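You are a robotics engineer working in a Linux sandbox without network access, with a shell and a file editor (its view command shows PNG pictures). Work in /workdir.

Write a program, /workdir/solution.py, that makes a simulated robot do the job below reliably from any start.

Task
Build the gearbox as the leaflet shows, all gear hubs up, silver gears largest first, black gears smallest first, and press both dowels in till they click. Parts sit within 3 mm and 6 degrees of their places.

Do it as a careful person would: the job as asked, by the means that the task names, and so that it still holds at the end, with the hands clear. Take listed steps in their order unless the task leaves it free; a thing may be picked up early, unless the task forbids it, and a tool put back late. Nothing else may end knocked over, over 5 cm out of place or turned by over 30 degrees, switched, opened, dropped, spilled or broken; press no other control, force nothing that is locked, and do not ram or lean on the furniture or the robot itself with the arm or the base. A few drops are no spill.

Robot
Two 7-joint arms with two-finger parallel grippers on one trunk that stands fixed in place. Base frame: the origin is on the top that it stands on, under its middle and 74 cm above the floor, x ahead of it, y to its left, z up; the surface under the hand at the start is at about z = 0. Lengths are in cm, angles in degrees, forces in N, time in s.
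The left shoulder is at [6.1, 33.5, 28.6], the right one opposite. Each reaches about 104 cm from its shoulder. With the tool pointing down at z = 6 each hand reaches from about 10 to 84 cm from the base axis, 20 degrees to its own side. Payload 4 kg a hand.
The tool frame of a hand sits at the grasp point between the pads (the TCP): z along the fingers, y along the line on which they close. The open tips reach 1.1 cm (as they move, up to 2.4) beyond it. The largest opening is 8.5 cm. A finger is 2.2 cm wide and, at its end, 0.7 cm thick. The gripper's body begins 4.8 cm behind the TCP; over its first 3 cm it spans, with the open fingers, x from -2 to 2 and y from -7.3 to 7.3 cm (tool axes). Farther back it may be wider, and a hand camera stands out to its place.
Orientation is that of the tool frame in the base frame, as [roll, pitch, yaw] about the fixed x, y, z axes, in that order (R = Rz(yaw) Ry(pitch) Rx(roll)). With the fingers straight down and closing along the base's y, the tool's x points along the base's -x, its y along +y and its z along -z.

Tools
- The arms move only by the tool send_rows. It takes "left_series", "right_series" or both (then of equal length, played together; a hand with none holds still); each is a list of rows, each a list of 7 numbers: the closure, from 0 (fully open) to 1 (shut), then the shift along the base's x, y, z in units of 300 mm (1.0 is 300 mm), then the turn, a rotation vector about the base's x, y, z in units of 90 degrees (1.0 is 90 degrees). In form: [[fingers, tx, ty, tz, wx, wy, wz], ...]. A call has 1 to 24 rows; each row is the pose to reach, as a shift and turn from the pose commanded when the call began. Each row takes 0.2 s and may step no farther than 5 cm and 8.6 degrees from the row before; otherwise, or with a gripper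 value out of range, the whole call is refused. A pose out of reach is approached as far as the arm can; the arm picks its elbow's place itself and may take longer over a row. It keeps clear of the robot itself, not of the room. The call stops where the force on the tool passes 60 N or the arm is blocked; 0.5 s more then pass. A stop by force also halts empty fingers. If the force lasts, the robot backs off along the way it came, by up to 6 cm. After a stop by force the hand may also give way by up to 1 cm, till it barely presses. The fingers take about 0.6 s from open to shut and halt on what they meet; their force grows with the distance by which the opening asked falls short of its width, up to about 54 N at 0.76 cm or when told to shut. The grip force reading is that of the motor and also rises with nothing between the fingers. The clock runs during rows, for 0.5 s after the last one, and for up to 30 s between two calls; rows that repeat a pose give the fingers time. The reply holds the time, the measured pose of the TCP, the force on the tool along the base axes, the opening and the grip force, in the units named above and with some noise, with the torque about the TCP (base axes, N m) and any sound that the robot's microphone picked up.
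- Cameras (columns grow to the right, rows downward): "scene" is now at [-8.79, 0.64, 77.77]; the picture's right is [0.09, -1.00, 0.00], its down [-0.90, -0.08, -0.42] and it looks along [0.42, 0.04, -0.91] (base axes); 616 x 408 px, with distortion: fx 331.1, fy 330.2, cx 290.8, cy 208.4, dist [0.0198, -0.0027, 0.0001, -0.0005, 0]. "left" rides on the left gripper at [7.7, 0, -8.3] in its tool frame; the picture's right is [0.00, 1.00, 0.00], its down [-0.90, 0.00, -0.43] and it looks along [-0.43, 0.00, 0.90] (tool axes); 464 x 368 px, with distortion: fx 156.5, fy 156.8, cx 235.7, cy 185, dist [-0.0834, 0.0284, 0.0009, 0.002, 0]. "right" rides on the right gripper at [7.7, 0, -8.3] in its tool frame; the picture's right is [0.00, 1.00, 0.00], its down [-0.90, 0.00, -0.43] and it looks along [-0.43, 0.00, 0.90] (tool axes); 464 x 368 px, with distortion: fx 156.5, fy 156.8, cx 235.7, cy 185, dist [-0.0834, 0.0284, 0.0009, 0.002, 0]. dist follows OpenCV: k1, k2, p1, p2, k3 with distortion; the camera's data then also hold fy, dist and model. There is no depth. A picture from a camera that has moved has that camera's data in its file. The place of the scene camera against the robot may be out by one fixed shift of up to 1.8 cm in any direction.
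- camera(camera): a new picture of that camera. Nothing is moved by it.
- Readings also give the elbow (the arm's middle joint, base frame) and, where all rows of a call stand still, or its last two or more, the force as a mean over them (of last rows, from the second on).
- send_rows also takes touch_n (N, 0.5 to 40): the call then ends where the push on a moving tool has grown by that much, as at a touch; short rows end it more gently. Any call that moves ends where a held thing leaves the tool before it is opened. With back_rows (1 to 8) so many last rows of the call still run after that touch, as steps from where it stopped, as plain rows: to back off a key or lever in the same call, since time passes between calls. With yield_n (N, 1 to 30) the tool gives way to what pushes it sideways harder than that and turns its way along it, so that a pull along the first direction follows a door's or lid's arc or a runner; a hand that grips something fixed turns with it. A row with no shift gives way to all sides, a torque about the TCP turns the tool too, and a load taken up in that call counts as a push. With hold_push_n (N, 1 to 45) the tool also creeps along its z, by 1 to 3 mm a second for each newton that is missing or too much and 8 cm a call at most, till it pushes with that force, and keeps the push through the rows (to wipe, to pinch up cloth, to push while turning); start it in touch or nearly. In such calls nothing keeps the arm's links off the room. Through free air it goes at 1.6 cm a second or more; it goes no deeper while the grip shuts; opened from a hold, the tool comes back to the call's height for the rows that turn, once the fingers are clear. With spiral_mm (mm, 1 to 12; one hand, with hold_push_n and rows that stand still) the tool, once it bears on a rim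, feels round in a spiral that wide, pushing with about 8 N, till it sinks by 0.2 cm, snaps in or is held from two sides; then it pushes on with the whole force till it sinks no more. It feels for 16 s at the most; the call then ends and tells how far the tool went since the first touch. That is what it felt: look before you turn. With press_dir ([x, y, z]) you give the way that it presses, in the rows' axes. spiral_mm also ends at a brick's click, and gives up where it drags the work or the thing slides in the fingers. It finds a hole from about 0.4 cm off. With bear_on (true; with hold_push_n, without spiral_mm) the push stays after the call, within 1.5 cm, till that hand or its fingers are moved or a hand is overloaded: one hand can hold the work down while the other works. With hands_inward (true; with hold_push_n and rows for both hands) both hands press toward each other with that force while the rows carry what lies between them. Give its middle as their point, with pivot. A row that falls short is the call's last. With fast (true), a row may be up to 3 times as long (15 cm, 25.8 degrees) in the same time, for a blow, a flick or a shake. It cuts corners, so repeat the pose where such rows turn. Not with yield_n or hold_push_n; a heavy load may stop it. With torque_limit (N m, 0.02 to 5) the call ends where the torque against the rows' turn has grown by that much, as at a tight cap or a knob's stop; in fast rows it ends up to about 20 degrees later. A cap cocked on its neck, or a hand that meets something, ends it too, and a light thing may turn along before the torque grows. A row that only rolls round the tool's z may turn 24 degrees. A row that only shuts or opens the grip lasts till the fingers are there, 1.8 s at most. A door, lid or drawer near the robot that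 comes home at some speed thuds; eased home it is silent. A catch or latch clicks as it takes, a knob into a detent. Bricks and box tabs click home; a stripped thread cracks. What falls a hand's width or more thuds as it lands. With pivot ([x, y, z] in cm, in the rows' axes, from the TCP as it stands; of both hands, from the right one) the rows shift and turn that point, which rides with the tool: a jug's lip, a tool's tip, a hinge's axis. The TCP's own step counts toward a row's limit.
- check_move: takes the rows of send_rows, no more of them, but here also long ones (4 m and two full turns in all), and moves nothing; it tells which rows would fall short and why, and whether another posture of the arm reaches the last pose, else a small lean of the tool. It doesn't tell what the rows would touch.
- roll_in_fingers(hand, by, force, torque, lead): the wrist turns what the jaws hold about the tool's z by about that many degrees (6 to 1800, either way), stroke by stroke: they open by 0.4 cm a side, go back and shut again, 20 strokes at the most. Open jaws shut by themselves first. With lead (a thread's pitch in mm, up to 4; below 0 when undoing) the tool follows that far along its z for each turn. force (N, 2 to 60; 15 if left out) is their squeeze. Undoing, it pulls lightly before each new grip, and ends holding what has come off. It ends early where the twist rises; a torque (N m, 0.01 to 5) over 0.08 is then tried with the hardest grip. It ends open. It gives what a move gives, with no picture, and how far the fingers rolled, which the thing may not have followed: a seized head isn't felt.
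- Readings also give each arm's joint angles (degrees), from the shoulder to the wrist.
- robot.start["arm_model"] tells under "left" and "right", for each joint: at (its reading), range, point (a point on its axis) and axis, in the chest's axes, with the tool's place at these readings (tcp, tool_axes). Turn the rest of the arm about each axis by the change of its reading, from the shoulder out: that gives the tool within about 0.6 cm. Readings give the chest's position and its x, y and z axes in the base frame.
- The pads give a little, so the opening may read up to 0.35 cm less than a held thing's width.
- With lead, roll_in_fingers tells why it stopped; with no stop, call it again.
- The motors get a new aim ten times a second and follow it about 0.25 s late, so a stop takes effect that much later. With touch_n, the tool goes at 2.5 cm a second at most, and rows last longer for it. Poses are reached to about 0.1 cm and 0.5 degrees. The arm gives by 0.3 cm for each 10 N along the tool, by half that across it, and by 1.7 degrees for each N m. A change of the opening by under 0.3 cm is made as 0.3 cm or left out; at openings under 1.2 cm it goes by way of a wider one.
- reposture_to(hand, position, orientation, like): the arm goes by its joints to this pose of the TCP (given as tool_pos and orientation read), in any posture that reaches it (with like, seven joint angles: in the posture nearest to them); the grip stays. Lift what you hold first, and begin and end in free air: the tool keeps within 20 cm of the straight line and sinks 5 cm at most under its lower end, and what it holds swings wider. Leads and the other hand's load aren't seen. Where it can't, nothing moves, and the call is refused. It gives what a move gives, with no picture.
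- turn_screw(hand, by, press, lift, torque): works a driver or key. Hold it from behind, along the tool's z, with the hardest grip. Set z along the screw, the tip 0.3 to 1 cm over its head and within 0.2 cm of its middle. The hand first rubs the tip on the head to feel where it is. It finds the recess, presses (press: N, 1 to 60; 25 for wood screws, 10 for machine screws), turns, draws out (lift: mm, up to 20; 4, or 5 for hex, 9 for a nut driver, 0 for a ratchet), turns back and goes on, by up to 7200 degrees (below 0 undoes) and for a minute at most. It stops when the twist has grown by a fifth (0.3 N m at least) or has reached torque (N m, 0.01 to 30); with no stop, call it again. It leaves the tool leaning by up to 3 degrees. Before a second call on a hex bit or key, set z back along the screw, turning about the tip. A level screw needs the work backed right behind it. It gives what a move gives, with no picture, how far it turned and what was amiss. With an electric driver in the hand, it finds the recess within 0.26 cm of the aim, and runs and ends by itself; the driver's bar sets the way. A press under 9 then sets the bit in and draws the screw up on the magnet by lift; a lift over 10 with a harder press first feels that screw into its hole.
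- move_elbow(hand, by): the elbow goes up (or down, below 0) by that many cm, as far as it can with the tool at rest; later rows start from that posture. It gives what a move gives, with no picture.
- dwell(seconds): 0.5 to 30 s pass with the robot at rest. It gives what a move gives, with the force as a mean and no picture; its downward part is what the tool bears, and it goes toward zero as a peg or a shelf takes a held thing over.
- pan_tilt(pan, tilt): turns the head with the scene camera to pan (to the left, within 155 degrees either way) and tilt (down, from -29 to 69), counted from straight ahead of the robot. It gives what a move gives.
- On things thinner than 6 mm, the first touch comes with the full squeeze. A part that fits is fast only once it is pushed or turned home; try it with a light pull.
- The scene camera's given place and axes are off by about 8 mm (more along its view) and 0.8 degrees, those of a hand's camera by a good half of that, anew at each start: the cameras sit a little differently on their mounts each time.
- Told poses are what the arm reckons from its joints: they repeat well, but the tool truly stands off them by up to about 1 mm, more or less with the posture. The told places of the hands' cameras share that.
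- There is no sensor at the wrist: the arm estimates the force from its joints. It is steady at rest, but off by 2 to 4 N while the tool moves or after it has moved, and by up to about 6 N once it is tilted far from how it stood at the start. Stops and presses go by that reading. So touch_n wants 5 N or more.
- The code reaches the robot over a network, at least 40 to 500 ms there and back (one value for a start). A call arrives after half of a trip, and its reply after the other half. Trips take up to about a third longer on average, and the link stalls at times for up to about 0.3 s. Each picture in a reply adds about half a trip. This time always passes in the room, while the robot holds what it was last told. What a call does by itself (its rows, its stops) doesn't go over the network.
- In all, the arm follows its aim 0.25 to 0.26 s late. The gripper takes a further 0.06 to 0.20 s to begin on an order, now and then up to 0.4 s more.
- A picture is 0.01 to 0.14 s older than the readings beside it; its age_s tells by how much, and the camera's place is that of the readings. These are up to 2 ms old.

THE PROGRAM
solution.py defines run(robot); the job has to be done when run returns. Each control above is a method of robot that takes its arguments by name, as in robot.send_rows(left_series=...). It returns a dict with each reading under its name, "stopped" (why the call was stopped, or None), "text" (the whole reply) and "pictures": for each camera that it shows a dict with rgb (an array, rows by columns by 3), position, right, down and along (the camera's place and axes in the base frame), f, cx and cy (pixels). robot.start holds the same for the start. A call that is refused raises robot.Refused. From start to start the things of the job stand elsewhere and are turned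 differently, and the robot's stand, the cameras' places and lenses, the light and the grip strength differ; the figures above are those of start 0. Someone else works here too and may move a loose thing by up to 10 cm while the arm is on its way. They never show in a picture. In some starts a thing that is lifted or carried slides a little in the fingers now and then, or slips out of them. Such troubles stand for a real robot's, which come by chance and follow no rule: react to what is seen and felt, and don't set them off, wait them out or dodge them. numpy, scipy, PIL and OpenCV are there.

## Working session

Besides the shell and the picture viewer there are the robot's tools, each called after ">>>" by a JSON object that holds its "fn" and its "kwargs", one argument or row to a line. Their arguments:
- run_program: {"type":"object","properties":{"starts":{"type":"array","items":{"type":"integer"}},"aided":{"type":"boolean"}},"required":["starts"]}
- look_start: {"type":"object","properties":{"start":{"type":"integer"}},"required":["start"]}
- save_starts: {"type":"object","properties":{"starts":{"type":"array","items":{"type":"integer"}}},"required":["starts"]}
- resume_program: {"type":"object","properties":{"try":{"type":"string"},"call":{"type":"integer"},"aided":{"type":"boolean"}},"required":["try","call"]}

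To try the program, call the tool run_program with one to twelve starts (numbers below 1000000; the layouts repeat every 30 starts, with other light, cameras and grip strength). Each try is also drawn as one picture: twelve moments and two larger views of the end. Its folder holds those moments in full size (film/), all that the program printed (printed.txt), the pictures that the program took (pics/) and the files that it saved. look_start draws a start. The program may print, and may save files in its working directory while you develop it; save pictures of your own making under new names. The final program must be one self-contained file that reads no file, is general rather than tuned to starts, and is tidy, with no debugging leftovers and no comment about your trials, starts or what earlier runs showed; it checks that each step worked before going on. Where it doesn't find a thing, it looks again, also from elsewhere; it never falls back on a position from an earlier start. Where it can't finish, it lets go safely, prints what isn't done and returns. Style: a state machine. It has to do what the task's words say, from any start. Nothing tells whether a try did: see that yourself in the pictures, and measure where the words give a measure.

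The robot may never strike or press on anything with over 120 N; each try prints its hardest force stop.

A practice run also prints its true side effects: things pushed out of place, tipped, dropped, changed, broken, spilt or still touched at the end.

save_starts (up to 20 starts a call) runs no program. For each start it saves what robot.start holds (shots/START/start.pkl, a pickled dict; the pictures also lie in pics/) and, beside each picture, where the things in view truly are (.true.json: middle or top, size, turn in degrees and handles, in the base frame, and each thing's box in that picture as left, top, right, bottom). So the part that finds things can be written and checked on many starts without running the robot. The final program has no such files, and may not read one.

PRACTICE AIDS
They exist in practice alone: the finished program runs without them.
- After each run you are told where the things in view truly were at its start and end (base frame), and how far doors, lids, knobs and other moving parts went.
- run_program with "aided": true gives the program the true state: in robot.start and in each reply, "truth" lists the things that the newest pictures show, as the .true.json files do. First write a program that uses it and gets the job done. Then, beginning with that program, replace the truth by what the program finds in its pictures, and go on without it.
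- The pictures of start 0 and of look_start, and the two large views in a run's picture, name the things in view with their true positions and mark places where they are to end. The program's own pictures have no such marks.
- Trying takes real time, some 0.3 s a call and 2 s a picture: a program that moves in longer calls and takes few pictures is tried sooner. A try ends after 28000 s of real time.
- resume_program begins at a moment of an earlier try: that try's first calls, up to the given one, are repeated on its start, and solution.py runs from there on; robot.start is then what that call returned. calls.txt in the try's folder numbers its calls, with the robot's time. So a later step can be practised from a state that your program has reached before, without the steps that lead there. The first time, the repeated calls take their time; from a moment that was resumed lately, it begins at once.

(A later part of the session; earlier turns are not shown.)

```bash
cd /workdir && diff src_v3/b_model.py src/b_model.py; diff src_v3/e_room.py src/e_room.py; cat src/e_room.py
```

```text
117a118,121
>     def is_on_edge(self):
>         return not self.kind.is_rod and bool(abs(self.axis[2]) < 0.3)
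> 
>     @property
64a65,66
>     if part.is_on_edge:
>         return part.at(0.5) + circle(kind.radius)[np.arange(-2, 3), :2] @ np.array(part.across(UP))
78,79c80,81
<     """How far tones are from that of the part's kind; 0 where they may well be that."""
<     due, spread = TINTS[part.kind.colour]
---
>     """How far tones are from that of the part's kind, or of a bearing's steel rim; 0 where they may well be that."""
>     due, spread = TINTS["silver" if part.is_on_edge and part.kind.form == "bearing" else part.kind.colour]
113,116c115,119
< def attitudes(kind, aslant):
<     """The axes that a part can have when it rests level, or when it leans on something."""
<     step = min(math.degrees(0.4 / max(kind.length / 2, kind.radius)), 15) * (1 + aslant)
<     tilts = np.arange(step, 180 - step / 2, step) if aslant else [0, 180] + [90 - kind.lying_slope] * kind.is_rod
---
> def attitudes(kind, rest):
>     """The axes that a part can have when it rests "level", "aslant" on something, or as a disc "on edge"."""
>     step = min(math.degrees(0.4 / max(kind.length / 2, kind.radius)), 15) * (1 + (rest == "aslant"))
>     tilts = {"level": [0, 180] + [90 - kind.lying_slope] * kind.is_rod, "on edge": [90] * (not kind.is_rod),
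>              "aslant": np.arange(step, 180 - step / 2, step)}[rest]
270c273
<     def scan(self, kind, aslant, floor, doubts):
---
>     def scan(self, kind, rest, floor, doubts):
271a275
>         aslant = rest == "aslant"
278c282
<             for axis in attitudes(kind, aslant):
---
>             for axis in attitudes(kind, rest):
298c302
<         """Where a part may be that rests on or against something else."""
---
>         """Where a part may be that rests on or against something else, or stands on its edge."""
301c305
<         for aslant in (False, True):
---
>         for rest in ("level", "aslant", "on edge"):
303c307
<             for _, guess in sorted(self.scan(kind, aslant, floor, doubts), key=cost_of):
---
>             for _, guess in sorted(self.scan(kind, rest, floor, doubts), key=cost_of):
438c442
<             for axis in attitudes(kind, False) + attitudes(kind, True):
---
>             for axis in attitudes(kind, "level") + attitudes(kind, "aslant"):
# ---------------------------------------------------------------- the table

CELL, CORNER = 0.2, np.array([-12.0, -80.0])
GRID = lattice(CORNER[0] + CELL * np.arange(480), CORNER[1] + CELL * np.arange(800), [0]).reshape(480, 800, 3)
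TALL = 27.0
# Brightness, red over green and green over blue (as logarithms, balanced on the mat), and how much these vary.
TINTS = {"silver": ((-0.7, 0.0, 0.07), (0.45, 0.06, 0.08)), "black": ((-1.65, -0.03, 0.05), (0.55, 0.07, 0.12)),
         "brass": ((-1.1, 0.25, 0.75), (0.4, 0.12, 0.2)), "orange": ((-0.95, 0.45, 0.24), (0.35, 0.16, 0.15))}
# The side of an upright shaft mirrors the table, which shifts its tint by so much.
MIRRORING = {"silver": (-0.7, 0.05, 0.19), "black": (-0.45, -0.05, 0.05), "brass": (-0.75, -0.05, 0.28)}


def cells(points):
    index = np.round((points[..., :2] - CORNER) / CELL).astype(int)
    return np.clip(index[..., 0], 0, GRID.shape[0] - 1), np.clip(index[..., 1], 0, GRID.shape[1] - 1)


def footprint(frame, outline):
    corners = frame.to_base([(x, y, 0) for x, y, *_ in outline])
    drawn = np.round((corners[:, :2] - CORNER)[:, ::-1] / CELL * 16).astype(np.int32)
    return cv2.fillPoly(np.zeros(GRID.shape[:2], np.uint8), [drawn], 1, shift=4)


def disc(radius):
    reach = np.arange(-round(radius / CELL), round(radius / CELL) + 1) * CELL
    return (np.hypot(*np.meshgrid(reach, reach)) < radius + CELL / 2).astype(np.uint8)


def rectangle(length, width):
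    return [(x * length / 2, y * width / 2) for x, y in ((-1, -1), (1, -1), (1, 1), (-1, 1))]


def section(views, z):
    """For each cell at this height, the least unlikeness to the mat that any picture shows."""
    least = np.full(GRID.shape[:2], 9, np.float32)
    for view in views:
        near = np.linalg.norm(GRID + UP * z - view.position, axis=-1) < 48
        points = GRID[near] + UP * z
        values = view.sample(view.oddness, view.project(points))
        least[near] = np.minimum(least[near], np.where(view.beside_hand(points), values, 9))
    return least


def find_rack(views):
    """The wooden rack's frame, or None."""
    solid = cv2.resize((section(views, RACK_SIZE[2]) > 0.4).astype(np.float32), None, fx=0.5, fy=0.5,
                       interpolation=cv2.INTER_AREA)
    around = lattice(*[np.arange(-32, 33) * 2 * CELL] * 2, [0]).reshape(65, 65, 3)
    best = (0.6, None)
    for yaw in range(0, 180, 2):
        outside = (np.abs(around @ rot_z(yaw))[..., :2] - np.array(RACK_SIZE[:2]) / 2).max(-1)
        inner, outer = (-1.2 < outside) & (outside < 0), (0 < outside) & (outside < 1.2)
        match = cv2.matchTemplate(solid, (inner / inner.sum() - outer / outer.sum()).astype(np.float32), cv2.TM_CCORR)
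        _, score, _, (column, row) = cv2.minMaxLoc(match)
        if score > best[0]:
            best = score, Frame(GRID[2 * (row + 32), 2 * (column + 32)] + (CELL / 2, CELL / 2, 0), yaw)
    return best[1]


def face_points(part, eye):
    """Points on the part at which the eye sees its own colour."""
    kind = part.kind
    if kind.form == "shaft" or kind.form == "dowel" and abs(part.axis[2]) < 0.8:
        return np.array([part.at(height) for height in np.linspace(0.2, 0.95, 12) * kind.length])
    if part.is_on_edge:
        return part.at(0.5) + circle(kind.radius)[np.arange(-2, 3), :2] @ np.array(part.across(UP))
    radii = (0.48,) if kind.is_rod else (0.95, max(kind.radius - 0.5, 1.1))
    height = kind.discs[0][1] * ((eye - part.middle) @ part.axis > 0)
    face = np.concatenate([circle(radius, height) for radius in radii])
    return part.foot + face @ np.array([*part.across(UP), part.axis])


def tone(part, view, shifts=np.zeros(3)):
    """The logarithm of the colour that a picture shows at the part's place, or at each of some shifted places."""
    points = face_points(part, view.position - shifts.reshape(-1, 3).mean(0)) + shifts[..., None, :]
    return np.log(np.median(view.sample(view.colour, view.project(points)), -2) + 0.02)


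def off_tone(part, tones):
    """How far tones are from that of the part's kind, or of a bearing's steel rim; 0 where they may well be that."""
    due, spread = TINTS["silver" if part.is_on_edge and part.kind.form == "bearing" else part.kind.colour]
    off = tones @ np.array([(1 / 3, 1, 0), (1 / 3, -1, 1), (1 / 3, 0, -1)]) - due
    if part.kind.form == "shaft":
        off -= np.array(MIRRORING[part.kind.colour]) * part.axis[2] ** 2
    return np.linalg.norm(np.maximum(np.abs(off) - spread, 0) / (0.6, 0.15, 0.15), axis=-1)


def off_colour(part, views):
    return float(off_tone(part, np.median([tone(part, view) for view in views], 0)))


def mat_showing(part, views, around=np.zeros((1, 3))):
    """The share of the part's place, or of the places around it, at which some picture shows the bare mat."""
    points = face_points(part, part.middle + 50 * UP)[:, None] + around
    return float(np.any([(view.sample(view.oddness, view.project(points)) < 0.27) & ~view.behind_hand(points)
                         for view in views], 0).mean())


def freedoms_of(part, by, propped=False):
    """The ways in which a part at rest may be off its guessed place; one that is propped up may also be aslant."""
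    on_end, angle = abs(part.axis[2]) > 0.97, 40 / part.kind.length + 2
    if propped:
        return on_table(by / 2) + [slide(UP, 0.4)] + [swivel(axis, min(angle, 15)) for axis in part.across(UP)]
    return on_table(by) + ([] if on_end else [swivel(UP, angle)])


def nearest_views(views, part, floor, count):
    """The nearest of the pictures that show all of a part, and of those first the ones with nothing in front of it."""
    points = np.array([part.at(share * part.kind.length) for share in (0.1, 0.5, 0.9)])
    showing = [view for view in views if view.beside_hand(points).all()]
    return sorted(showing, key=lambda view: np.linalg.norm(view.position - part.middle)
                  + 15 * floor.hides(points, view.position).sum())[:count]


def attitudes(kind, rest):
    """The axes that a part can have when it rests "level", "aslant" on something, or as a disc "on edge"."""
    step = min(math.degrees(0.4 / max(kind.length / 2, kind.radius)), 15) * (1 + (rest == "aslant"))
    tilts = {"level": [0, 180] + [90 - kind.lying_slope] * kind.is_rod, "on edge": [90] * (not kind.is_rod),
             "aslant": np.arange(step, 180 - step / 2, step)}[rest]
    axes = [(rot_z(yaw) @ rot_y(tilt))[:, 2] for tilt in tilts
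            for yaw in np.linspace(0, 360, 1 + round(360 / step * math.sin(math.radians(tilt))), endpoint=False)]
    lowest = 0 if kind.is_even else -0.7 if kind.is_rod else -2     # a shaft does not stay on its head
    return [axis for axis in axes if axis @ (0, 1e-3, 1) >= lowest]


def oddity(part):
    """A cost for an attitude in which a part is seldom found."""
    return (0.15 if part.kind.form == "dowel" else 0.06 * (part.kind.length > 8)) * part.axis[2] ** 2


class Room:
    """What stands where on the table, as a survey has shown it and as the work has changed it since."""

    def __init__(self, views, case, fitted):
        self.views, self.case, self.fitted = views, case, fitted
        self.rack, self.inside = find_rack(views), cv2.dilate(footprint(case, RIM), disc(0.6)) > 0
        low, middle, self.high = ((section(views, z) > 0.27).astype(np.uint8) for z in (1.0, 1.9, 8.0))
        self.solid = low | middle
        self.built = self.fixed = self.known_heights()
        self.loose = []

    def known_heights(self):
        """The heights of the case, the rack and the robot's own stand."""
        case, rim = self.case, footprint(self.case, RIM)
        seats, bosses = list(PLACES.values())[:3], list(PLACES.values())[3:]
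        crank, bore = (footprint(case, circle(radius) + (*CRANK, 0)) for radius in (2.85, 1.1))
        layers = [(footprint(case, PLATE), PLATE_Z), (rim, FLOOR_Z), (crank - bore, CRANK_Z),
                  (cv2.morphologyEx(rim, cv2.MORPH_GRADIENT, disc(0.25)), RIM_Z),
                  (rim & (np.abs(case.to_local(GRID)[..., 1] - 7.2) < 0.3), RIM_Z)]
        rounds = (BOLTS, 0.68, 1.4), (LUGS, 0.68, RIM_Z), (seats, 1.75, SEAT_Z), (bosses, 1.04, BOSS_Z)
        layers += [(footprint(case, circle(radius) + (*middle, 0)), z) for places, radius, z in rounds
                   for middle in places]
        layers += [(footprint(Frame(np.array([6.0, y, 0]), 0), circle(4.8)), TALL) for y in (-33, 33)]
        layers.append((footprint(Frame(np.array([-3.0, 0, 0]), 0), rectangle(14, 7)), TALL))
        if self.rack:
            layers.append((footprint(self.rack, rectangle(*RACK_SIZE[:2])), RACK_SIZE[2]))
        heights = np.max([mask * z for mask, z in layers], 0).astype(np.float32)
        for hole in self.holes():
            heights[footprint(Frame(hole, 0), circle(0.9)) > 0] = hole[2]
        return heights

    def holes(self):
        """The bottoms of the rack's holes."""
        return [self.rack.to_base((x, 0, 0.7)) for x in (-8, -3, 3, 8) if self.rack]

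    def unexplained(self, margin=0.4):
        """The cells that are not mat, case, rack or a known part: of bulky things, of tall ones near them, and all."""
        known = self.heights(floor=self.built).bare
        rest = self.solid & ~cv2.dilate(((known > 0) & (known < TALL)).astype(np.uint8), disc(margin))
        bulky = cv2.morphologyEx(rest, cv2.MORPH_OPEN, np.ones((25, 25), np.uint8))
        tall = cv2.morphologyEx(rest & self.high, cv2.MORPH_OPEN, disc(1.2)) & cv2.dilate(bulky, disc(7))
        rest = cv2.morphologyEx(rest, cv2.MORPH_OPEN, np.ones((2, 2), np.uint8))
        return cv2.dilate(bulky, disc(0.4)), cv2.dilate(tall, disc(1.0)), rest

    def map_bulk(self):
        """Adds the bulky things to the fixed heights; beyond the case, the leaflet leans back and the rest is tall."""
        behind_arms = (GRID[..., 0] < 14) & (np.abs(GRID[..., 1]) > 15)
        bulky, local = np.any(self.unexplained()[:2], 0) & ~behind_arms, self.case.to_local(GRID)
        beyond = bulky & (local[..., 0] > 10) & (np.abs(local[..., 1]) < 58)
        leaflet = beyond & beyond[GRID[:, 0, 0] < self.case.origin[0] + 30].any(0) & (np.abs(local[..., 1] - 4) < 32)
        heights = np.where(beyond, TALL, 4.0 * bulky)
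        heights[leaflet] = np.minimum(1.8 * CELL * np.cumsum(leaflet, 0), TALL)[leaflet]
        self.fixed = np.maximum(heights, self.built).astype(np.float32)

    def pare_bulk(self):
        """Takes back some of the margin around the bulky things."""
        self.fixed = np.maximum(cv2.erode(self.fixed, disc(0.4)), self.built)

    def ring_guesses(self, kinds):
        """For each round thing on the mat, the ways in which a kind could be lying there and how ill its size fits."""
        bulky, _, rest = self.unexplained()
        rest = cv2.morphologyEx(rest & ~bulky, cv2.MORPH_CLOSE, disc(0.2))
        for outline in cv2.findContours(rest, cv2.RETR_EXTERNAL, cv2.CHAIN_APPROX_SIMPLE)[0]:
            cv2.fillPoly(rest, [outline], 1)
        while True:
            _, radius, _, (column, row) = cv2.minMaxLoc(cv2.distanceTransform(rest, cv2.DIST_L2, 0) * CELL)
            if radius < 1.15:
                return
            cv2.circle(rest, (column, row), round((radius + 0.35) / CELL), 0, -1)
            yield [(standing(kind, GRID[row, column]), 0.3 * max(abs(radius - 0.1 - kind.radius) - 0.1, 0))
                   for kind in kinds if abs(kind.radius - radius) < 0.8]

    def rod_guesses(self, kinds):
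        """The same for the other small things on the mat, and for the rack's holes."""
        bulky, tall, rest = self.unexplained()
        count, labels = cv2.connectedComponents(cv2.morphologyEx(rest & ~bulky & ~tall, cv2.MORPH_CLOSE, disc(0.2)))
        for points in (GRID[labels == label] for label in range(1, count)):
            if len(points) * CELL ** 2 < 0.4:
                continue
            along = np.linalg.svd(points - points.mean(0), full_matrices=False)[2][0]
            reach = (points - points.mean(0)) @ along
            middle, length = points.mean(0) + along * (reach.min() + reach.max()) / 2, np.ptp(reach)
            turns = {"shaft": (0, 180), "dowel": (0, 30, 60, 90, 120, 150)}
            upright = [standing(kind, middle) for kind in kinds if length < 3.2]
            yield ([(lying(kind, middle, heading(along) + by), 0.02 * abs(kind.length - length))
                    for kind in kinds if abs(kind.length - length) < 2.2 for by in turns[kind.form]]
                   + [(part, min(oddity(part), 0.06)) for part in upright])
        for hole in self.holes():
            yield [(standing(kind, hole), 0.0) for kind in kinds if kind.form == "shaft"]

    def judge(self, guess, floor, propped=False):
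        """The guess fitted to the pictures, and how badly it matches them."""
< truncated lines 274-318 >
...ide, 0.15)]
        doubts = np.min([np.where(mask, doubt, math.inf) for mask, doubt in places], 0)
        out_of_reach = (np.abs(GRID[..., :2] - (30, 0)) > (36, 64)).any(-1)
        doubts[out_of_reach | (cv2.erode(self.solid, disc(0.2)) == 0)] = math.inf
        return doubts

    def scan(self, kind, rest, floor, doubts):
        """The part laid in every way on whatever is at the likely cells, with how ill it matches the pictures there."""
        aslant = rest == "aslant"
        every = 1 if kind.form == "dowel" and not aslant else 2
        spots = GRID[::every, ::every][doubts[::every, ::every] < math.inf]
        patches = np.floor(spots / 7) @ (100, 1, 0)
        for here in (spots[patches == patch] for patch in np.unique(patches)):
            views = [view for view in self.views if view.beside_hand(here.mean(0) + UP * 2)]
            views = sorted(views, key=lambda view: np.linalg.norm(view.position - here.mean(0)))[:10]
            for axis in attitudes(kind, rest):
                shape = Part(kind, -axis * kind.length / 2, axis)
                skin = shape.skin(0.6) * (0.8, 0.8, 1)
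                under = cells(here[:, None] + skin)
                middles = here + UP * (floor.bare[under] - skin[:, 2]).max(1, keepdims=True)
                middles = middles[(self.solid[under].mean(1) > 0.6) & (middles[:, 2] + skin[:, 2].min() < 3)
                                  & (np.ptp(floor.bare[under], axis=1) >= 0.3 * aslant)]
                total, count = np.zeros((2, len(middles)))
                for view in views:
                    showing = (count < 3) & view.beside_hand(middles) & ~floor.hides(middles - UP * 0.3, view.position)
                    if showing.any():
                        lines, is_edge = shape.pattern(view.position - middles[showing].mean(0))
                        lines = lines[:, 1::2] + middles[showing, None, None]
                        total[showing] += (pattern_match(view, shape, lines, is_edge, 0.5 + every / 2)
                                           - 0.22 * off_tone(shape, tone(shape, view, middles[showing])))
                        count += showing
                costs = doubts[cells(middles)] + oddity(shape) - total / (count + 0.3)
                yield from ((costs[i], shape.moved(middles[i])) for i in np.argsort(costs)[:8])

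    def suspects(self, kind):
        """Where a part may be that rests on or against something else, or stands on its edge."""
        floor = self.heights(floor=self.built)
        doubts = self.doubts(kind, floor)
        for rest in ("level", "aslant", "on edge"):
            guesses, judged = [], []
            for _, guess in sorted(self.scan(kind, rest, floor, doubts), key=cost_of):
                if len(guesses) < 20 and all(np.linalg.norm(guess.middle - other.middle) > 0.6 for other in guesses):
                    guesses.append(guess)
                    part, cost = self.judge(guess, floor, floor.props(guess))
                    judged.append((cost + doubts[cells(guess.middle)] + oddity(guess), part))
            judged.sort(key=cost_of)
            distinct = [part for i, (cost, part) in enumerate(judged)
                        if cost < -0.15 and all(apart(part.middle, better.middle) > 1.5 for _, better in judged[:i])]
            yield from distinct[:3]

    def examine(self, guess, views):
        """A suspected part fitted to new, close pictures, and how badly it matches them."""
        self.views = self.views + views
        floor = self.heights(floor=self.built)
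        ways = [guess] + [guess.flipped()] * (guess.kind.form == "gear" or guess.is_lying_shaft)
        judged = [(*self.judge(floor.settled(way), floor), 0.0) for way in ways]
        judged += [(*self.judge(way, floor, propped=True), 0.04 if floor.props(guess) else 0.15) for way in ways]
        return min(judged, key=lambda option: option[1] + option[2])[:2]

    def add(self, part):
        self.loose.append(part)
        self.map_bulk()

    def part(self, kind):
        return next((part for part in self.loose if part.kind == kind), None)

    def in_case(self, part):
        return bool(self.inside[cells(part.middle)] and part.middle[2] > FLOOR_Z)

    def pair_off(self, kinds):
        """Of two like parts, gives each the place to which it has the better way."""
        twins = [part for part in self.loose if part.kind in kinds and part.kind.name == kinds[0].name]
        if len(twins) == 2:
            ways = [[exposure(self.case, part.middle, self.seat(other.kind).foot) for other in twins] for part in twins]
            if ways[0][1] + ways[1][0] < ways[0][0] + ways[1][1] - 0.5:
                twins[0].kind, twins[1].kind = twins[1].kind, twins[0].kind

    def uppermost(self, part):
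        """The part itself, or the one that lies on it."""
        return next((other for other in self.loose if apart(other.middle, part.middle) < part.kind.radius + 0.3
                     and other.middle[2] > part.middle[2] + 0.7 and other.skin()[:, 2].min() > 0.5), part)

    def confirm(self, part, view):
        """The part's exact place in a close picture, or None where it is not there."""
        floor = self.heights(without=[part.kind], floor=self.built)
        if self.in_case(part) or floor.hides(part.middle, view.position) or view.behind_hand(part.middle):
            return part
        near, far = (fit(part, [view], freedoms_of(part, by), floor.hides) for by in (0.35, 1.0))
        seen, score = far if far[1] > near[1] + 0.04 else near
        if score - 0.1 * off_colour(seen, [view]) - 0.1 * mat_showing(seen, [view]) > 0.15:
            return seen

    def free_spots(self, arm):
        """Places on the table with room around them, and of those the ones that the arm reaches with ease."""
        places, spots = lattice(range(14, 50, 2), range(-48, 49, 2), [0]), []
        room = self.heights().room(0.1)[cells(places)]
        stretch = np.abs(np.linalg.norm((places - arm.shoulder)[:, :2], axis=1) - 38)
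        for i in np.argsort(0.15 * np.maximum(stretch - 10, 0) + 0.01 * stretch - np.minimum(room, 7)):
            if len(spots) < (18 if room[i] > 4.2 else 8) and all(apart(places[i], spot) > 5 for spot in spots):
                spots.append(places[i])
        return spots

    def seat(self, kind, case=None):
        """The part in its place in the case."""
        return Part(kind, (case or self.case).to_base((*PLACES[kind.place], kind.seated)), UP)

    def heights(self, without=(), also=np.zeros((0, 3)), floor=None):
        """The heights of all things but the kinds named, and of some more points."""
        heights = (self.fixed if floor is None else floor).copy()
        np.maximum.at(heights, cells(also), also[:, 2])
        for part in self.loose + [self.seat(kind) for kind in self.fitted]:
            if part.kind not in without:
                skin = part.skin(0.18)
                np.maximum.at(heights, cells(skin), skin[:, 2])
        return Heights(heights)


class Salvage:
    """The search for a part that has fallen into the case, by what has changed since pictures of the empty case."""

    def __init__(self, room, earlier):
        self.room, self.floor = room, room.heights(floor=room.built)
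        middle, corners = room.case.to_base((0, 4, SEAT_Z)), room.case.to_base([(*corner, SEAT_Z) for corner in PLATE])
        self.views = []
        for view, old in ((view, old) for view in room.views for old in earlier if view is not old):
            same = np.linalg.norm(view.position - old.position) < 0.3 and np.abs(view.axes - old.axes).max() < 0.01
            if same and view.beside_hand(middle) and apart(view.position, middle) < 24:
                warp = cv2.getPerspectiveTransform(*(np.float32(each.project(corners)) for each in (old, view)))
                self.views.append(self.reduced(view, cv2.warpPerspective(old.colour, warp, view.grey.shape[::-1])))

    def reduced(self, view, before):
        """A picture with its colours taken relative to those before, and the fitted parts blanked out."""
        view, blank = copy(view), np.zeros(view.grey.shape, np.uint8)
        change = 0.45 * np.log((view.colour + 0.05) / (before + 0.05))
        view.features = change + 2 * (change - change.mean(2, keepdims=True))
        for kind in self.room.fitted:
            pixels = np.round(view.project(self.room.seat(kind).skin(0.08))).astype(int)
            blank[tuple(pixels[view.in_picture(pixels)].T[::-1])] = 1
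        view.features[cv2.dilate(blank, np.ones((3, 3))) > 0] = np.nan
        return view

    def shows(self, view, points):
        return view.beside_hand(points) & ~self.floor.hides(points, view.position)

    @staticmethod
    def sameness(view, points):
        """The share of the points (..., point, 3) at which a picture has not changed."""
        change = np.linalg.norm(view.sample(view.features, view.project(points)), axis=-1)
        return np.nan_to_num(1 - np.minimum(change / 0.15, 1), nan=0.2).mean(-1)

    def costs(self, shape, middles, views, showing, width):
        """How ill a part matches the pictures at each of the middles; its shape is given about the origin."""
        skin = shape.skin(0.6)
        gaps = middles[:, 2:] + skin[:, 2] - self.floor.bare[cells(middles[:, None] + skin)]
        sunk = (gaps < -0.4).mean(1)
        resting, (total, count) = (sunk < 0.15) & (gaps.min(1) < 0.4), np.zeros((2, len(middles)))
        for view, shown in zip(views, showing & resting):
            if shown.any():
                at, eye = middles[shown], view.position - middles[shown].mean(0)
                lines, is_edge = shape.pattern(eye)
                total[shown] += (0.22 * off_tone(shape, tone(shape, view, at))
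                                 + 0.4 * self.sameness(view, face_points(shape, eye) + at[:, None])
                                 - pattern_match(view, shape, lines[:, ::2] + at[:, None, None], is_edge, width))
                count += shown
        return np.where(resting, 0.6 * sunk + total / (count + 0.3), math.inf)

    def cost(self, part, views):
        showing = np.array([self.shows(view, part.middle[None]) for view in views])
        return self.costs(part.moved(-part.middle), part.middle[None], views, showing, 1.0)[0]

    def ranked(self, kind, middles, views):
        """The best ways in which a kind could rest at about one of the middles, each with its cost."""
        patches, options, guesses = np.floor(middles / 6) @ (100, 1, 0), [], []
        for here in (middles[patches == patch] for patch in np.unique(patches)):
            showing = np.array([self.shows(view, here) for view in views])
            for axis in attitudes(kind, "level") + attitudes(kind, "aslant"):
                shape = Part(kind, -axis * kind.length / 2, axis)
                costs = self.costs(shape, here, views, showing, 1.5)
                options += [(costs[i], shape.moved(here[i])) for i in np.argsort(costs)[:4] if costs[i] < 0]
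        for _, guess in sorted(options, key=cost_of):
            if len(guesses) < 16 and all(np.linalg.norm(guess.middle - other.middle) > 0.6
                                         or guess.axis @ other.axis < 0.8 for other in guesses):
                guesses.append(guess)
        for by in (0.8, 0.5):
            guesses = [fit(guess, nearest_views(views, guess, self.floor, 5) or views,
                           freedoms_of(guess, by, propped=True), self.floor.hides)[0] for guess in guesses]
        return sorted(((self.cost(guess, views), guess) for guess in guesses), key=cost_of)

    def suspects(self, kind):
        """Where in the case a part may be."""
        spots = GRID[::2, ::2][self.room.inside[::2, ::2]]
        middles = np.concatenate([spots + UP * z for z in np.arange(FLOOR_Z + 0.5, 13, 0.4)])
        seen = np.zeros(len(middles), bool)
        for view in self.views:
            showing = self.shows(view, middles)
            keep = ~showing | (self.sameness(view, middles[:, None] + circle(0.6 * kind.radius, 0, 6)) < 0.4)
            middles, seen = middles[keep], (seen | showing)[keep]
        ranked = self.ranked(kind, middles[seen], self.views)
        return [part for i, (cost, part) in enumerate(ranked)
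                if cost < -0.25 and all(apart(part.middle, better.middle) > 2 for _, better in ranked[:i])][:2]

    def examine(self, guess, views):
        """A suspected part fitted to close pictures as well, and how badly it matches what has changed."""
        views = [self.reduced(view, 3.0) for view in views] + self.views
        ranked = self.ranked(guess.kind, guess.middle + lattice(*[np.arange(-4, 5) * 0.4] * 3), views)
        return (ranked[0][1], self.cost(ranked[0][1], self.views)) if ranked and self.views else (guess, 0.0)


class Heights:
    """How high things stand at each place, and so whether a hand is clear of them."""
    MARGINS = (0.2, 0.4, 0.8, 1.6)

    def __init__(self, heights):
        self.bare = heights
        self.grown = [cv2.dilate(heights, disc(margin)) for margin in self.MARGINS]

    def gaps(self, points, level):
        """How far each point could go straight down and still keep that level's margin."""
        below = self.grown[level][cells(points)]
        return points[..., 2] - below - (below > 0) * self.MARGINS[level] * 0.4

    def headroom(self, points, level=0):
        return float(self.gaps(points, level).min())

    def room(self, z):
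        """For each cell, how far it is from anything that reaches this height."""
        return cv2.distanceTransform((self.bare < z).astype(np.uint8), cv2.DIST_L2, 5) * CELL

    def hides(self, points, eye):
        """Which points something stands in front of."""
        ray = points[..., None, :] + unit(eye - points)[..., None, :] * np.arange(0.6, 9, 0.4)[:, None]
        return (self.bare[cells(ray)] > ray[..., 2]).any(-1)

    def props(self, part):
        """Whether a part is aslant, or what it rests on is uneven."""
        skin = part.skin(0.4)
        under = self.bare[cells(skin)]
        return 0.15 < abs(part.axis[2]) < 0.99 or np.ptp(np.where(under < skin[:, 2].max(), under, under.min())) > 0.3

    def settled(self, part):
        """The part resting level on whatever is under it."""
        skin = at_rest(part).skin(0.4)
        under = self.bare[cells(skin[skin[:, 2] < 0.1])]
        return at_rest(part).moved(UP * under[under <= max(under.min(), part.middle[2] - 0.1)].max())

    def sunk(self, part):
        """The share of a part that would be inside other things."""
        skin = part.skin(0.4)
        return float((self.bare[cells(skin)] > skin[:, 2] + 0.3).mean())

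    def tightness(self, points):
        """0 with ample room, more the closer the points come to anything, and infinite where they touch."""
        crowded = [(self.gaps(points, level) < 0).sum() for level in range(4)]
        return math.inf if crowded[0] else float(np.sqrt(crowded[1:]) @ (0.6, 0.2, 0.05))
```

```bash
cd /workdir && cat src/g_job.py
```

```text
# ---------------------------------------------------------------- the job

# Stations of the left hand as x, y, z, yaw and lean; the right hand's are their mirror images.
PARK = (30, 58, 32, 215, 0)
CASE_LOOKS = [(24, 2, 30, 180, 0), (30, 12, 32, 180, 0), (20, -8, 32, 160, 0)]
TOUR = [(11, 8, 22, 100, 20), (26, 2, 22, 180, 0), (44, 12, 22, 180, 0), (48, 40, 22, 115, 0), (22, 33, 22, 180, 25),
        (30, 52, 22, 215, 0), (10, 58, 22, 260, 25)]
MOST_TRIES = 10
# The costs of a match with close pictures under which a part may well be there, and no other place need be seen.
LIKELY, CERTAIN = -0.25, -0.35
# How deep a part has gone in once it has found its way, and once it stays there by itself.
BITES = {"shaft": (0.4, 1.5), "gear": (0.4, 0.8), "ring": (0.4, 0.8), "bearing": (0.25, 0.35), "dowel": (0.05, 0.25)}
# The push that tight parts get when they seem to be home.
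FIRM = {"bearing": 40, "dowel": 48}

State = Enum("State", "SET_UP SURVEY SEARCH CHOOSE ROLL PICK HAND_OVER SET_ASIDE INSERT PRESS RECOVER FINISH END")


class Job:
    """The state machine: each state is a method that returns the next state."""

    def __init__(self, robot):
        self.robot = robot
        self.arms = [Arm(robot, "left"), Arm(robot, "right")]
        self.arms[0].other, self.arms[1].other = self.arms[::-1]
        self.room = None
        self.first_views = []
        self.last_seen = []     # the loose parts as they were before the latest survey
        self.fitted = []
        self.kind = None        # the part in work,
        self.grip = None        # how it is or will be held,
        self.axes = None        # and the hand's axes for taking it
        self.roll_plan = None
        self.tries = Counter()
        self.slides = Counter()
        self.searches = Counter()   # how often each part has been sought in vain
        self.presses = 0            # how often the part in work has been pressed without being found home
        self.bad_grips = []     # the arm, the part and the hand's axes; no arm where there was no grip to try
        self.bad_meetings = []
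        self.distrusted = []    # parts that were not where a survey had them
        self.lost = Counter()   # mishaps with a part since it slipped out of the fingers, till its seat is felt

    def run(self):
        state = State.SET_UP
        while state is not State.END:
            try:
                state = getattr(self, state.name.lower())()
            except (Mishap, self.robot.Refused) as trouble:
                print(f"{state.name} {self.kind.name if self.kind else ''}: {trouble}")
                self.tries[self.kind] += 1
                if isinstance(trouble, Dropped):
                    self.lost[self.kind] = 1
                elif self.kind in self.lost:
                    self.lost[self.kind] += 1
                state = State.END if state is State.FINISH else State.RECOVER
        undone = [f"{kind.name} ({kind.place})" for kind in KINDS if kind not in self.fitted]
        print("Not fitted: " + ", ".join(undone) if undone else "The gearbox is built.")

    # ---- moving about

    def obstacles(self, other_hand, avoiding=np.zeros((0, 3))):
        return self.room.heights(also=np.r_[avoiding, placed(hand_points(WIDEST), other_hand)])

    def travel(self, arm, goal, avoiding=np.zeros((0, 3))):
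        """Moves the hand, with what it holds, to a pose by a clear way; at need by way of its parking place."""
        points = self.grip.laden if arm.loaded else hand_points(round(arm.gap, 1))
        heights = self.obstacles(arm.other.pose, avoiding)
        for stops in ([arm.aim, goal], [arm.aim, arm.station(*PARK), goal]):
            legs = [route(arm, *ends, points, heights, arm.loaded)[1] for ends in zip(stops, stops[1:])]
            if all(legs):
                arm.raise_elbow()
                return arm.settle(sum(legs, []))
        raise Mishap(f"no clear way for the {arm.side} arm")

    def park(self, arm):
        if np.linalg.norm(arm.position - arm.station(*PARK)[0]) > 1:
            self.travel(arm, arm.station(*PARK))

    def unwind(self):
        """Gives a wound-up arm its usual posture again, at its parking place."""
        for arm in filter(Arm.is_wound_up, self.arms):
            with suppress(Mishap, self.robot.Refused):
                self.park(arm)
                arm.reposture(arm.station(*PARK))

    def look_from(self, arm, pose):
        arm.follow(arm.arc(arm.aim, pose), hold=3)
        return arm.look()

    def tour(self, arm, case):
        """Pictures from above all that stands on the arm's side of the table; the arm ends parked."""
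        arm.rise_to(22)
        arm.grip(0)
        arm.raise_elbow()
        poses = [arm.station(*station) for station in TOUR]
        poses[3:3] = [(case.to_base((x - MOUNT[0], 5 + 21 * arm.sign, 22)), facing(180)) for x in (-5, 9)]
        askew = rot_z((0, 35, -35)[self.searches[self.kind] % 3])
        poses = [(at, askew @ axes if arm.strain((at, askew @ axes)) < 0.9 else axes) for at, axes in poses]
        poses[1:1] = [(case.to_base((x - MOUNT[0], 2 + 5 * arm.sign, 20)), facing(180)) for x in (-4, 5)]
        views = [self.look_from(arm, pose) for pose in poses]
        arm.follow(arm.arc(arm.aim, arm.station(*PARK)))
        return views

    # ---- finding things

    def set_up(self):
        """Finds the case, and from its marks how each hand's camera truly sits."""
        for arm in self.arms:
            arm.shift(UP * (36 - arm.position[2]))
            arm.reposture(arm.station(*PARK))
        views = []
        for arm in self.arms:
            arm.grip(0)
            for station in CASE_LOOKS:
                high = [self.look_from(arm, arm.station(*station))]
                score, case, correction = find_case(high[0])
                if score > 0.1:
                    break
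            else:
                raise Mishap("the case is not in sight")
            close = []
            for z, yaw in ((22, 180), (13, 195), (12, 90), (13, 20), (22, 90)):
                axes = facing(yaw * arm.sign)
                view = self.look_from(arm, (case.to_base((0, 3, z)) - 4 * axes[:, 0], axes))
                (high if z > 20 else close).append(view)
            around = self.tour(arm, case)
            case, correction, _ = calibrate(high, case, correction)
            for _ in range(3):
                case, correction, miss = calibrate(high + close + around, case, correction)
            if miss > 0.5:
                raise Mishap(f"the {arm.side} camera's pictures of the case do not agree")
            arm.case, arm.correction = case, correction
            views += high + close + around
        self.first_views = views
        self.map_room(views)
        return State.SEARCH

    def survey(self):
        """Maps the table anew, with close pictures of the place from which the part in work has vanished."""
        self.unwind()
        arms = sorted(self.arms, key=lambda arm: -np.linalg.norm(arm.position - arm.station(*PARK)[0]))
        self.park(arms[1])
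        views = [view for arm in arms for view in self.tour(arm, arm.case)]
        if self.distrusted and self.distrusted[-1].kind == self.kind:
            views += self.look_around(self.distrusted[-1])
        self.map_room(views)
        return State.SEARCH

    def map_room(self, views):
        left, right = (arm.case for arm in self.arms)
        self.last_seen = self.room.loose if self.room else []
        self.room = Room(views, Frame((left.origin + right.origin) / 2, (left.yaw + right.yaw) / 2), self.fitted)
        self.room.find_parts([kind for kind in KINDS if kind not in self.fitted], self.distrusted)

    def search(self):
        """Goes to look closely at stray shafts, at a part that has given trouble, and wherever a missing one may be."""
        for part in [part for part in self.room.loose
                     if part.kind == self.kind or part.is_lying_shaft or part.kind.length > 8 and part.is_flat]:
            self.room.loose.remove(part)
            part, cost = self.examine(part)
            if cost < LIKELY:
                self.room.add(part)
        for kind in self.missing():
            if kind in self.due() or not self.searches[kind]:
                self.seek(kind)
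        return State.CHOOSE

    def seek(self, kind):
        """Adds the likeliest candidate for a missing part to the room; failures, or a disc on edge, cast doubt."""
        candidates = []
        for guess in self.guesses(kind):
            part, cost = self.examine(guess)
            doubt = 0.05 * len(self.failures_at(part)) + 0.12 * (not kind.is_rod) * (1 - part.axis[2] ** 2)
            if cost < (LIKELY if kind in self.due() else LIKELY - 2 * doubt):
                candidates.append((cost + doubt, part))
                if cost + doubt < CERTAIN:
                    break
        if candidates:
            self.room.add(min(candidates, key=cost_of)[1])
        else:
            self.searches[kind] += 1

    def missing(self):
        return [kind for kind in KINDS if kind not in self.fitted and not self.room.part(kind)]

    def guesses(self, kind):
        """Where a missing part may be."""
        for part in self.last_seen:
            unclaimed = all(np.linalg.norm(part.middle - other.middle) > 0.8 for other in self.room.loose)
            if part.kind.name == kind.name and unclaimed:
                yield replace(part, kind=kind)
        yield from Salvage(self.room, self.first_views).suspects(kind)
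        yield from self.room.suspects(kind)

    def examine(self, guess):
        """A part as close pictures show it, and how badly it matches them."""
        scene = Salvage(self.room, self.first_views) if self.room.in_case(guess) else self.room
        return scene.examine(guess, self.look_around(guess))

    def look_around(self, part):
        """Close pictures of a part from up to three sides."""
        heights, others = self.room.heights(also=part.skin()), self.room.heights()
        options = {arm: [] for arm in self.arms}
        for arm in self.arms:
            for yaw in YAWS:
                pose = part.middle + UP * (3 + part.kind.radius + part.kind.length / 2), facing(yaw)
                pose = raised(pose, max(0.0, 1 - heights.headroom(placed(hand_points(0), pose), level=2)))
                eye = placed(MOUNT, pose)
                cost = arm.effort(pose) + 0.2 * pose[0][2] + 5 * others.hides(part.middle, eye)
                options[arm] += [(cost + arm.trespass(pose[0]), yaw, pose)] * bool(cost < math.inf)
        arm = min(self.arms, key=lambda arm: sum(sorted([cost for cost, *_ in options[arm]] + [20] * 12)[:12]))
        chosen = {}
        for _, yaw, pose in sorted(options[arm], key=cost_of):
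            if len(chosen) < 3 and all(abs(wrap(yaw - other)) > 70 for other in chosen):
                chosen[yaw] = pose
        self.park(arm.other)
        arm.grip(0)
        views = []
        for pose in sorted(chosen.values(), key=lambda pose: arm.polar(pose)[3]):
            with suppress(Mishap):
                self.travel(arm, pose, avoiding=part.skin())
                views.append(arm.look())
        return views

    # ---- the states of one part

    def due(self):
        """What is left of the leaflet's first unfinished step."""
        return next((left for step in STEPS if (left := [kind for kind in step if kind not in self.fitted])), [])

    def after(self, grip, heights):
        """What has to follow once the part is held so, and the cost of that."""
        options = [(25 + 3 * self.tries[grip.held.kind] + 0.1 * max(abs(grip.resting_lean) - 40, 0), State.SET_ASIDE)]
        if grip.held.kind in self.due() and grip.sure:
            options.append((seating(grip, self.room.seat(grip.held.kind), heights)[0], State.INSERT))
            options += [(6.0, State.HAND_OVER)] * can_hand_over(grip)
        return min(options, key=cost_of)

    def failures_at(self, part):
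        """The grips that have failed on such a part at about this place."""
        return [(arm, axes) for arm, tried, axes in self.bad_grips if part.is_like(tried, within=1.5)]

    def best_grip(self, part, cramped):
        """The grip and the hand's axes for taking a part at the least cost, counting what follows; or None."""
        heights, later, options = self.room.heights(without=[part.kind]), {}, []
        for cost, grip, axes in (option for arm in self.arms for option in grips(arm, part, heights, cramped)):
            key = grip.arm, grip.endwise or round(grip.lean / 4), grip.width, can_hand_over(grip)
            if key not in later:
                later[key] = self.after(grip, heights)[0]
            failures = sum(arm is grip.arm and axes[:, 1] @ bad[:, 1] > 0.9 for arm, bad in self.failures_at(part))
            options.append((cost + later[key] + 5 * failures, grip, axes))
        heights = self.room.heights()
        for _, grip, axes in sorted(options, key=cost_of):
            if route(grip.arm, grip.arm.station(*PARK), grip.hover(part, axes), hand_points(grip.opening), heights)[1]:
                return grip, axes

    def best_roll(self, part):
        """The arm, pose and stroke for rolling a lying rod, or None."""
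        heights = self.room.heights(without=[part.kind])
        rolls = part.kind.is_rod and abs(part.axis[2]) < 0.5
        ways = [way for arm in self.arms if rolls for way in rollings(arm, part, heights)]
        cost, *plan = min(ways, key=cost_of, default=[math.inf])
        return plan if cost < math.inf else None

    def plan_for(self, part):
        """Plans how to take a part, or how to get it free first; gives the state that does so, or None."""
        plan = self.best_grip(part, cramped=False) or not self.failures_at(part) and self.best_grip(part, cramped=True)
        self.roll_plan = None if plan else self.best_roll(part)
        if self.roll_plan:
            return State.ROLL
        if plan := plan or self.best_grip(part, cramped=True):
            self.grip, self.axes = plan
            return State.PICK

    def may_be_home(self, kind):
        """Whether a part may have fallen onto its own seat: it has left the fingers and is not clearly elsewhere."""
        part, unseen = self.room.part(kind), any(other.name == kind.name for other in self.missing())
        return kind in self.lost and bool(unseen or self.lost[kind] > 1 or self.failures_at(part)
                                          or apart(part.middle, self.room.seat(kind).foot) < 0.8)

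    def check_seat(self, kind):
        """Gets ready to feel for a lost part on its seat."""
        self.kind = kind
        del self.lost[kind]
        self.room.loose = [part for part in self.room.loose if part.kind != kind]
        for arm in self.arms:
            self.park(arm)
        return State.PRESS

    def choose(self):
        """Takes up a part that is due, or first whatever lies on it; at need the hand goes nearer to bulky things."""
        due = sorted(self.due(), key=lambda kind: kind != self.kind)
        if not due:
            return State.FINISH
        self.unwind()
        if kind := next(filter(self.may_be_home, due), None):
            return self.check_seat(kind)
        self.room.pair_off(due)
        parts = [self.room.uppermost(part) for part in map(self.room.part, due) if part]
        for _ in range(4):
            for part in parts:
                if state := self.plan_for(part):
                    self.kind = part.kind
                    return state
            self.room.pare_bulk()
        self.kind = due[0]
        self.tries[self.kind] += 1.5
        self.bad_grips += [(None, part, None) for part in parts]
        raise Mishap("no finger room at it" if self.room.part(self.kind) else "it is not in sight")

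    def roll(self):
        """Rolls a rod that the fingers cannot get around into the open."""
        (arm, pose, stroke), part = self.roll_plan, self.room.part(self.kind)
        self.tries[self.kind] += 0.5
        self.park(arm.other)
        arm.grip(0)
        self.travel(arm, raised(pose, 1.5))
        arm.feel_down(pose[0][2] - 0.8, touch=6)
        if abs(arm.position[2] - pose[0][2]) > 0.45:
            self.bad_grips.append((arm, part, pose[1]))
            raise Mishap("the fingertips do not bear on it")
        shares = np.linspace(-0.3, 1, 14).clip(0)
        arm.follow([(arm.aim[0] + share * stroke, pose[1]) for share in shares], hold_push_n=6)
        arm.aim = arm.position, pose[1]
        arm.rise_to(pose[0][2] + 1)
        self.room.loose[self.room.loose.index(part)] = part.moved(stroke / 2)
        return State.SURVEY

    def pick(self):
        grip, arm, part = self.grip, self.grip.arm, self.room.part(self.kind)
        self.bad_grips.append((arm, part, self.axes))
        self.park(arm.other)
        arm.grip(grip.opening)
        self.travel(arm, grip.hover(part, self.axes))
        seen = self.room.confirm(part, arm.look())
        if seen is None:
            self.distrusted.append(part)
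            raise Mishap("it is not where it was seen")
        if self.kind.form == "gear" and grip.sure and self.hub_is_up(seen) != (seen.axis[2] > 0):
            self.room.loose[self.room.loose.index(part)] = seen.flipped()
            self.bad_grips.pop()
            self.tries[self.kind] += 0.5
            return State.CHOOSE
        axes = rot_z(wrap(heading(seen.axis) - heading(part.axis)) * (abs(part.axis[2]) < 0.97)) @ self.axes
        arm.go(raised(grip.hover(seen, axes), -0.5))
        goal = grip.pose(seen, axes)[0]
        if arm.feel(goal - UP * grip.shallow, touch=8) and arm.position[2] > goal[2] + 0.15 * bool(grip.shallow):
            raise Mishap("the fingers met something on the way down")
        if grip.shallow:
            grip.held = seen.in_tool((at_height(goal, arm.position[2]), axes))
        self.take_hold(grip)
        self.bad_grips.pop()
        self.room.loose.remove(part)
        return self.after(grip, self.room.heights())[1]

    def hub_is_up(self, gear):
        """Whether fingertips that straddle the middle of a gear on the table come down past a hub."""
        arm, gap, hover = self.grip.arm, 2.7, self.grip.arm.aim
        lowest = np.array([-1.1 * np.sign(round(self.axes[2, 0], 1)), 0, tip_reach(gap)])
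        over = at_height(gear.middle, 2.4) - self.axes @ lowest, self.axes
        arm.grip(gap)
        arm.go(over)
        arm.feel_down(over[0][2] - 2, touch=7)
        height = placed(lowest, arm.pose)[2]
        arm.follow([over, hover])
        arm.grip(self.grip.opening)
        if not 0.7 < height < 1.9:
            raise Mishap(f"its top is felt at {height:.2f} cm")
        return height < 1.3

    def take_hold(self, grip):
        """Shuts the fingers and checks by their opening that they have the part."""
        grip.arm.grip(0)
        gap = grip.arm.gap
        if abs(gap + 0.08 - grip.width) > 0.33 + 0.3 * grip.endwise + 0.12 * grip.width * (not grip.sure):
            grip.arm.grip(max(grip.opening, gap + 1))
            raise Mishap(f"the fingers closed to {gap:.2f} cm, not to {grip.width:.2f}")
        grip.arm.loaded = True

    def has_slid(self):
        """Whether the part sits elsewhere in the fingers than where it was taken; pictures may say so twice at most."""
        arm = self.grip.arm
        seen = self.slides[self.kind] < 2 and out_of_place(self.grip.part, arm.look())
        self.slides[self.kind] += seen
        return seen or arm.gap < self.grip.width - 0.5

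    def has_ways(self, giving, taking, pose):
        """Whether both hands can come to a handover at these poses, and go on from there."""
        giver, taker, offered = self.grip.arm, taking.arm, self.grip.held.in_base(giving).skin()
        return (route(giver, backed(giving, 6), giver.station(*PARK), hand_points(round(self.grip.opening + 0.8, 1)),
                      self.obstacles(raised(pose, 0.5)))[1]
                and route(taker, taker.aim, backed(pose, 10), hand_points(taking.opening),
                          self.obstacles(giving, offered))[1]
                and route(giver, giver.aim, giving, self.grip.laden, self.obstacles(taker.pose), loaded=True)[1]
                and self.resting_pose(taking, pose))

    def resting_pose(self, grip, start):
        """The best pose for putting the held part down that can be reached from the start, or None."""
        heights = self.obstacles(grip.arm.other.station(*PARK))
        seat, spots = self.room.seat(self.kind), self.room.free_spots(grip.arm)
        for pose in settings_down(grip, start[0], seat, spots, heights)[:40]:
            if route(grip.arm, start, raised(pose, 2), grip.laden, heights, loaded=True)[1]:
                return pose

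    def hand_over(self):
        """Stands a lying rod on end, or turns a gear over, by passing it to the other hand."""
        giver, taker, heights = self.grip.arm, self.grip.arm.other, self.room.heights()
        untried = [meeting for meeting in meetings(self.grip, taker, self.room.seat(self.kind), heights)
                   if all(apart(meeting[1][0], failed) > 6 for failed in self.bad_meetings)]
        for _, giving, taking, axes in untried[:300]:
            if self.has_ways(giving, taking, taking.pose(self.grip.held.in_base(giving), axes)):
                break
        else:
            return State.SET_ASIDE
        taker.grip(taking.opening)
        self.bad_meetings.append(giving[0])
        self.travel(giver, giving)
        if self.has_slid():
            return State.SET_ASIDE
        part = self.grip.part
        pose = taking.pose(part.moved(taker.case.to_base(giver.case.to_local(part.middle)) - part.middle), axes)
        self.travel(taker, backed(pose, 10), avoiding=part.skin())
        try:
            giver.go(giver.aim)
            taker.go(backed(pose, 2.5))
            if taker.feel(pose[0], touch=8):
                raise Mishap("the hands met")
            self.take_hold(taking)
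        except Mishap:
            taker.go(backed(pose, 10))
            self.park(taker)
            raise
        self.bad_meetings.pop()
        giver.grip(self.grip.opening + 0.8)
        self.grip = taking
        giver.go(backed(giving, 6.5))
        self.park(giver)
        return State.SET_ASIDE

    def set_aside(self):
        """Brings the part down on a free place. An upright shaft is gauged there; all else is let go and taken anew."""
        grip, arm, kind = self.grip, self.grip.arm, self.kind
        self.tries[kind] += 0.5
        self.park(arm.other)
        pose = self.resting_pose(grip, arm.aim)
        if pose is None:
            raise Mishap("there is no place to put it down")
        self.travel(arm, raised(pose, 2))
        touched = arm.feel_down(pose[0][2] - 1.5, touch=8)
        if touched and kind.form == "shaft" and grip.part.axis[2] > 0.9:
            hopeful = self.tries[kind] < MOST_TRIES and not grip.gauged
            grip.held, grip.sure, grip.gauged = gauge(grip.part, arm.look()).in_tool(arm.pose), True, True
            if hopeful and self.after(grip, self.room.heights())[1] is State.INSERT:
                return State.INSERT
            yaw = heading(-arm.axes[:, 0])
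            arm.go(grip.pose(standing(kind, grip.part.foot), facing(yaw, grip.lean)), hold=3)
        self.room.loose.append(at_rest(grip.part))
        arm.grip(grip.opening)
        arm.rise_to(grip.hover(grip.part, arm.axes)[0][2])
        if self.tries[kind] >= MOST_TRIES:
            return State.FINISH
        return State.SURVEY if self.room.loose[-1].is_lying_shaft else State.CHOOSE

    def gate(self, above, heights):
        """The pose beside the case from which the held part is best brought in over its seat."""
        arm, laden, options = self.grip.arm, self.grip.laden, []
        for side in (-11.5, 11.5):
            beside = above[0] + rot_z(arm.case.yaw)[:, 0] * (side - PLACES[self.kind.place][0]), above[1]
            cost, way = route(arm, beside, above, laden, heights, loaded=True)
            if way:
                options.append((cost + route(arm, arm.aim, way[0], laden, heights, loaded=True)[0], way[0]))
        return min(options, key=cost_of, default=(0, above))[1]

    def insert(self):
        """Lowers the part onto its shaft or into its bore, and lets go once it has taken."""
        grip, arm, kind = self.grip, self.grip.arm, self.kind
        seat, heights = self.room.seat(kind, arm.case), self.room.heights()
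        _, axes, short = seating(grip, seat, heights)
        seated = grip.pose(seat, axes)
        entering, home = raised(seated, kind.entry - kind.seated), seated[0][2] + (short or -0.5)
        self.travel(arm, self.gate(raised(entering, 1.4), heights))
        if self.has_slid():
            return State.SET_ASIDE
        self.travel(arm, raised(entering, 1.4))

        def depth():
            return entering[0][2] - arm.position[2]

        bite, hold = BITES[kind.form]
        try:
            touched = arm.feel_down(home, touch=8)
            if -0.3 < depth() < bite:
                arm.feel_round()
            if depth() > bite and arm.position[2] > seated[0][2] + short + 0.2:
                touched = arm.feel_down(home, touch=22)
        except Dropped:
            return State.PRESS
        there = touched and abs(arm.position[2] - seated[0][2]) < 0.25
        if not there and (depth() < hold or kind.form == "shaft"):
            reached = depth()
            arm.rise_to(entering[0][2] + 1.4)
            raise Mishap(f"it goes in by {reached:.2f} cm only")
        if not there or kind.form in ("bearing", "dowel"):
            return State.PRESS
        arm.grip(grip.opening)
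        arm.rise_to(entering[0][2] + 3)
        self.fitted.append(kind)
        return State.CHOOSE

    def press(self):
        """Lets go, pushes the part home with the fingertips, and feels that it is there."""
        arm, kind = self.grip.arm, self.kind
        self.presses += 1
        gap = 0.0 if kind.is_rod else 1.6
        around = self.room.heights(without=[shaft for shaft in STEPS[0] if shaft.place == kind.place])
        home = pressing(arm, self.room.seat(kind, arm.case).at(kind.length), gap, around)
        rise = kind.entry - kind.seated
        arm.grip(self.grip.opening)
        arm.rise_to(max(home[0][2] + rise + 1.6, arm.position[2] + 2))
        arm.grip(gap)
        self.travel(arm, raised(home, rise + 1.5))

        def proud():
            return arm.position[2] - home[0][2]

        clicked = False
        if arm.feel_down(home[0][2] - 0.5, touch=8) and proud() < rise - 0.1:
            while not clicked and proud() > -0.4 and arm.force[2] < (FIRM.get(kind.form, -9) if proud() < 0.2 else 50):
                arm.shift(at_height(0.012 * arm.force, -0.35 if arm.force[2] < 20 else -0.18), hold=2)
                clicked = kind.form == "dowel" and "snap" in arm.text
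        standing_out = proud()
        arm.rise_to(home[0][2] + rise + 1.5)
        if standing_out > 0.3 and self.presses < 3:
            raise Mishap(f"it is felt {standing_out:.2f} cm above its place")
        self.presses = 0
        if abs(standing_out) > 0.3:
            raise Mishap("it is not on its seat")
        self.fitted.append(kind)
        return State.CHOOSE

    # ---- trouble and the end

    def recover(self):
        if 0 < self.presses < 4:
            return State.PRESS
        self.presses = 0
        if any(arm.loaded for arm in self.arms):
            return State.SET_ASIDE if self.tries[self.kind] < MOST_TRIES + 2 else State.FINISH
        if self.grip and self.grip.arm.gap < self.grip.opening - 0.3:
            self.grip.arm.grip(self.grip.opening)
        if self.tries[self.kind] >= MOST_TRIES:
            return State.FINISH
        return State.SURVEY if self.room else State.SET_UP

    def finish(self):
        for arm in self.arms if self.room else []:
            with suppress(Mishap):
                if arm.loaded:
                    arm.feel_down(0, touch=8)
                    arm.grip(self.grip.opening)
                self.park(arm)
        return State.END


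def run(robot):
    Job(robot).run()
```

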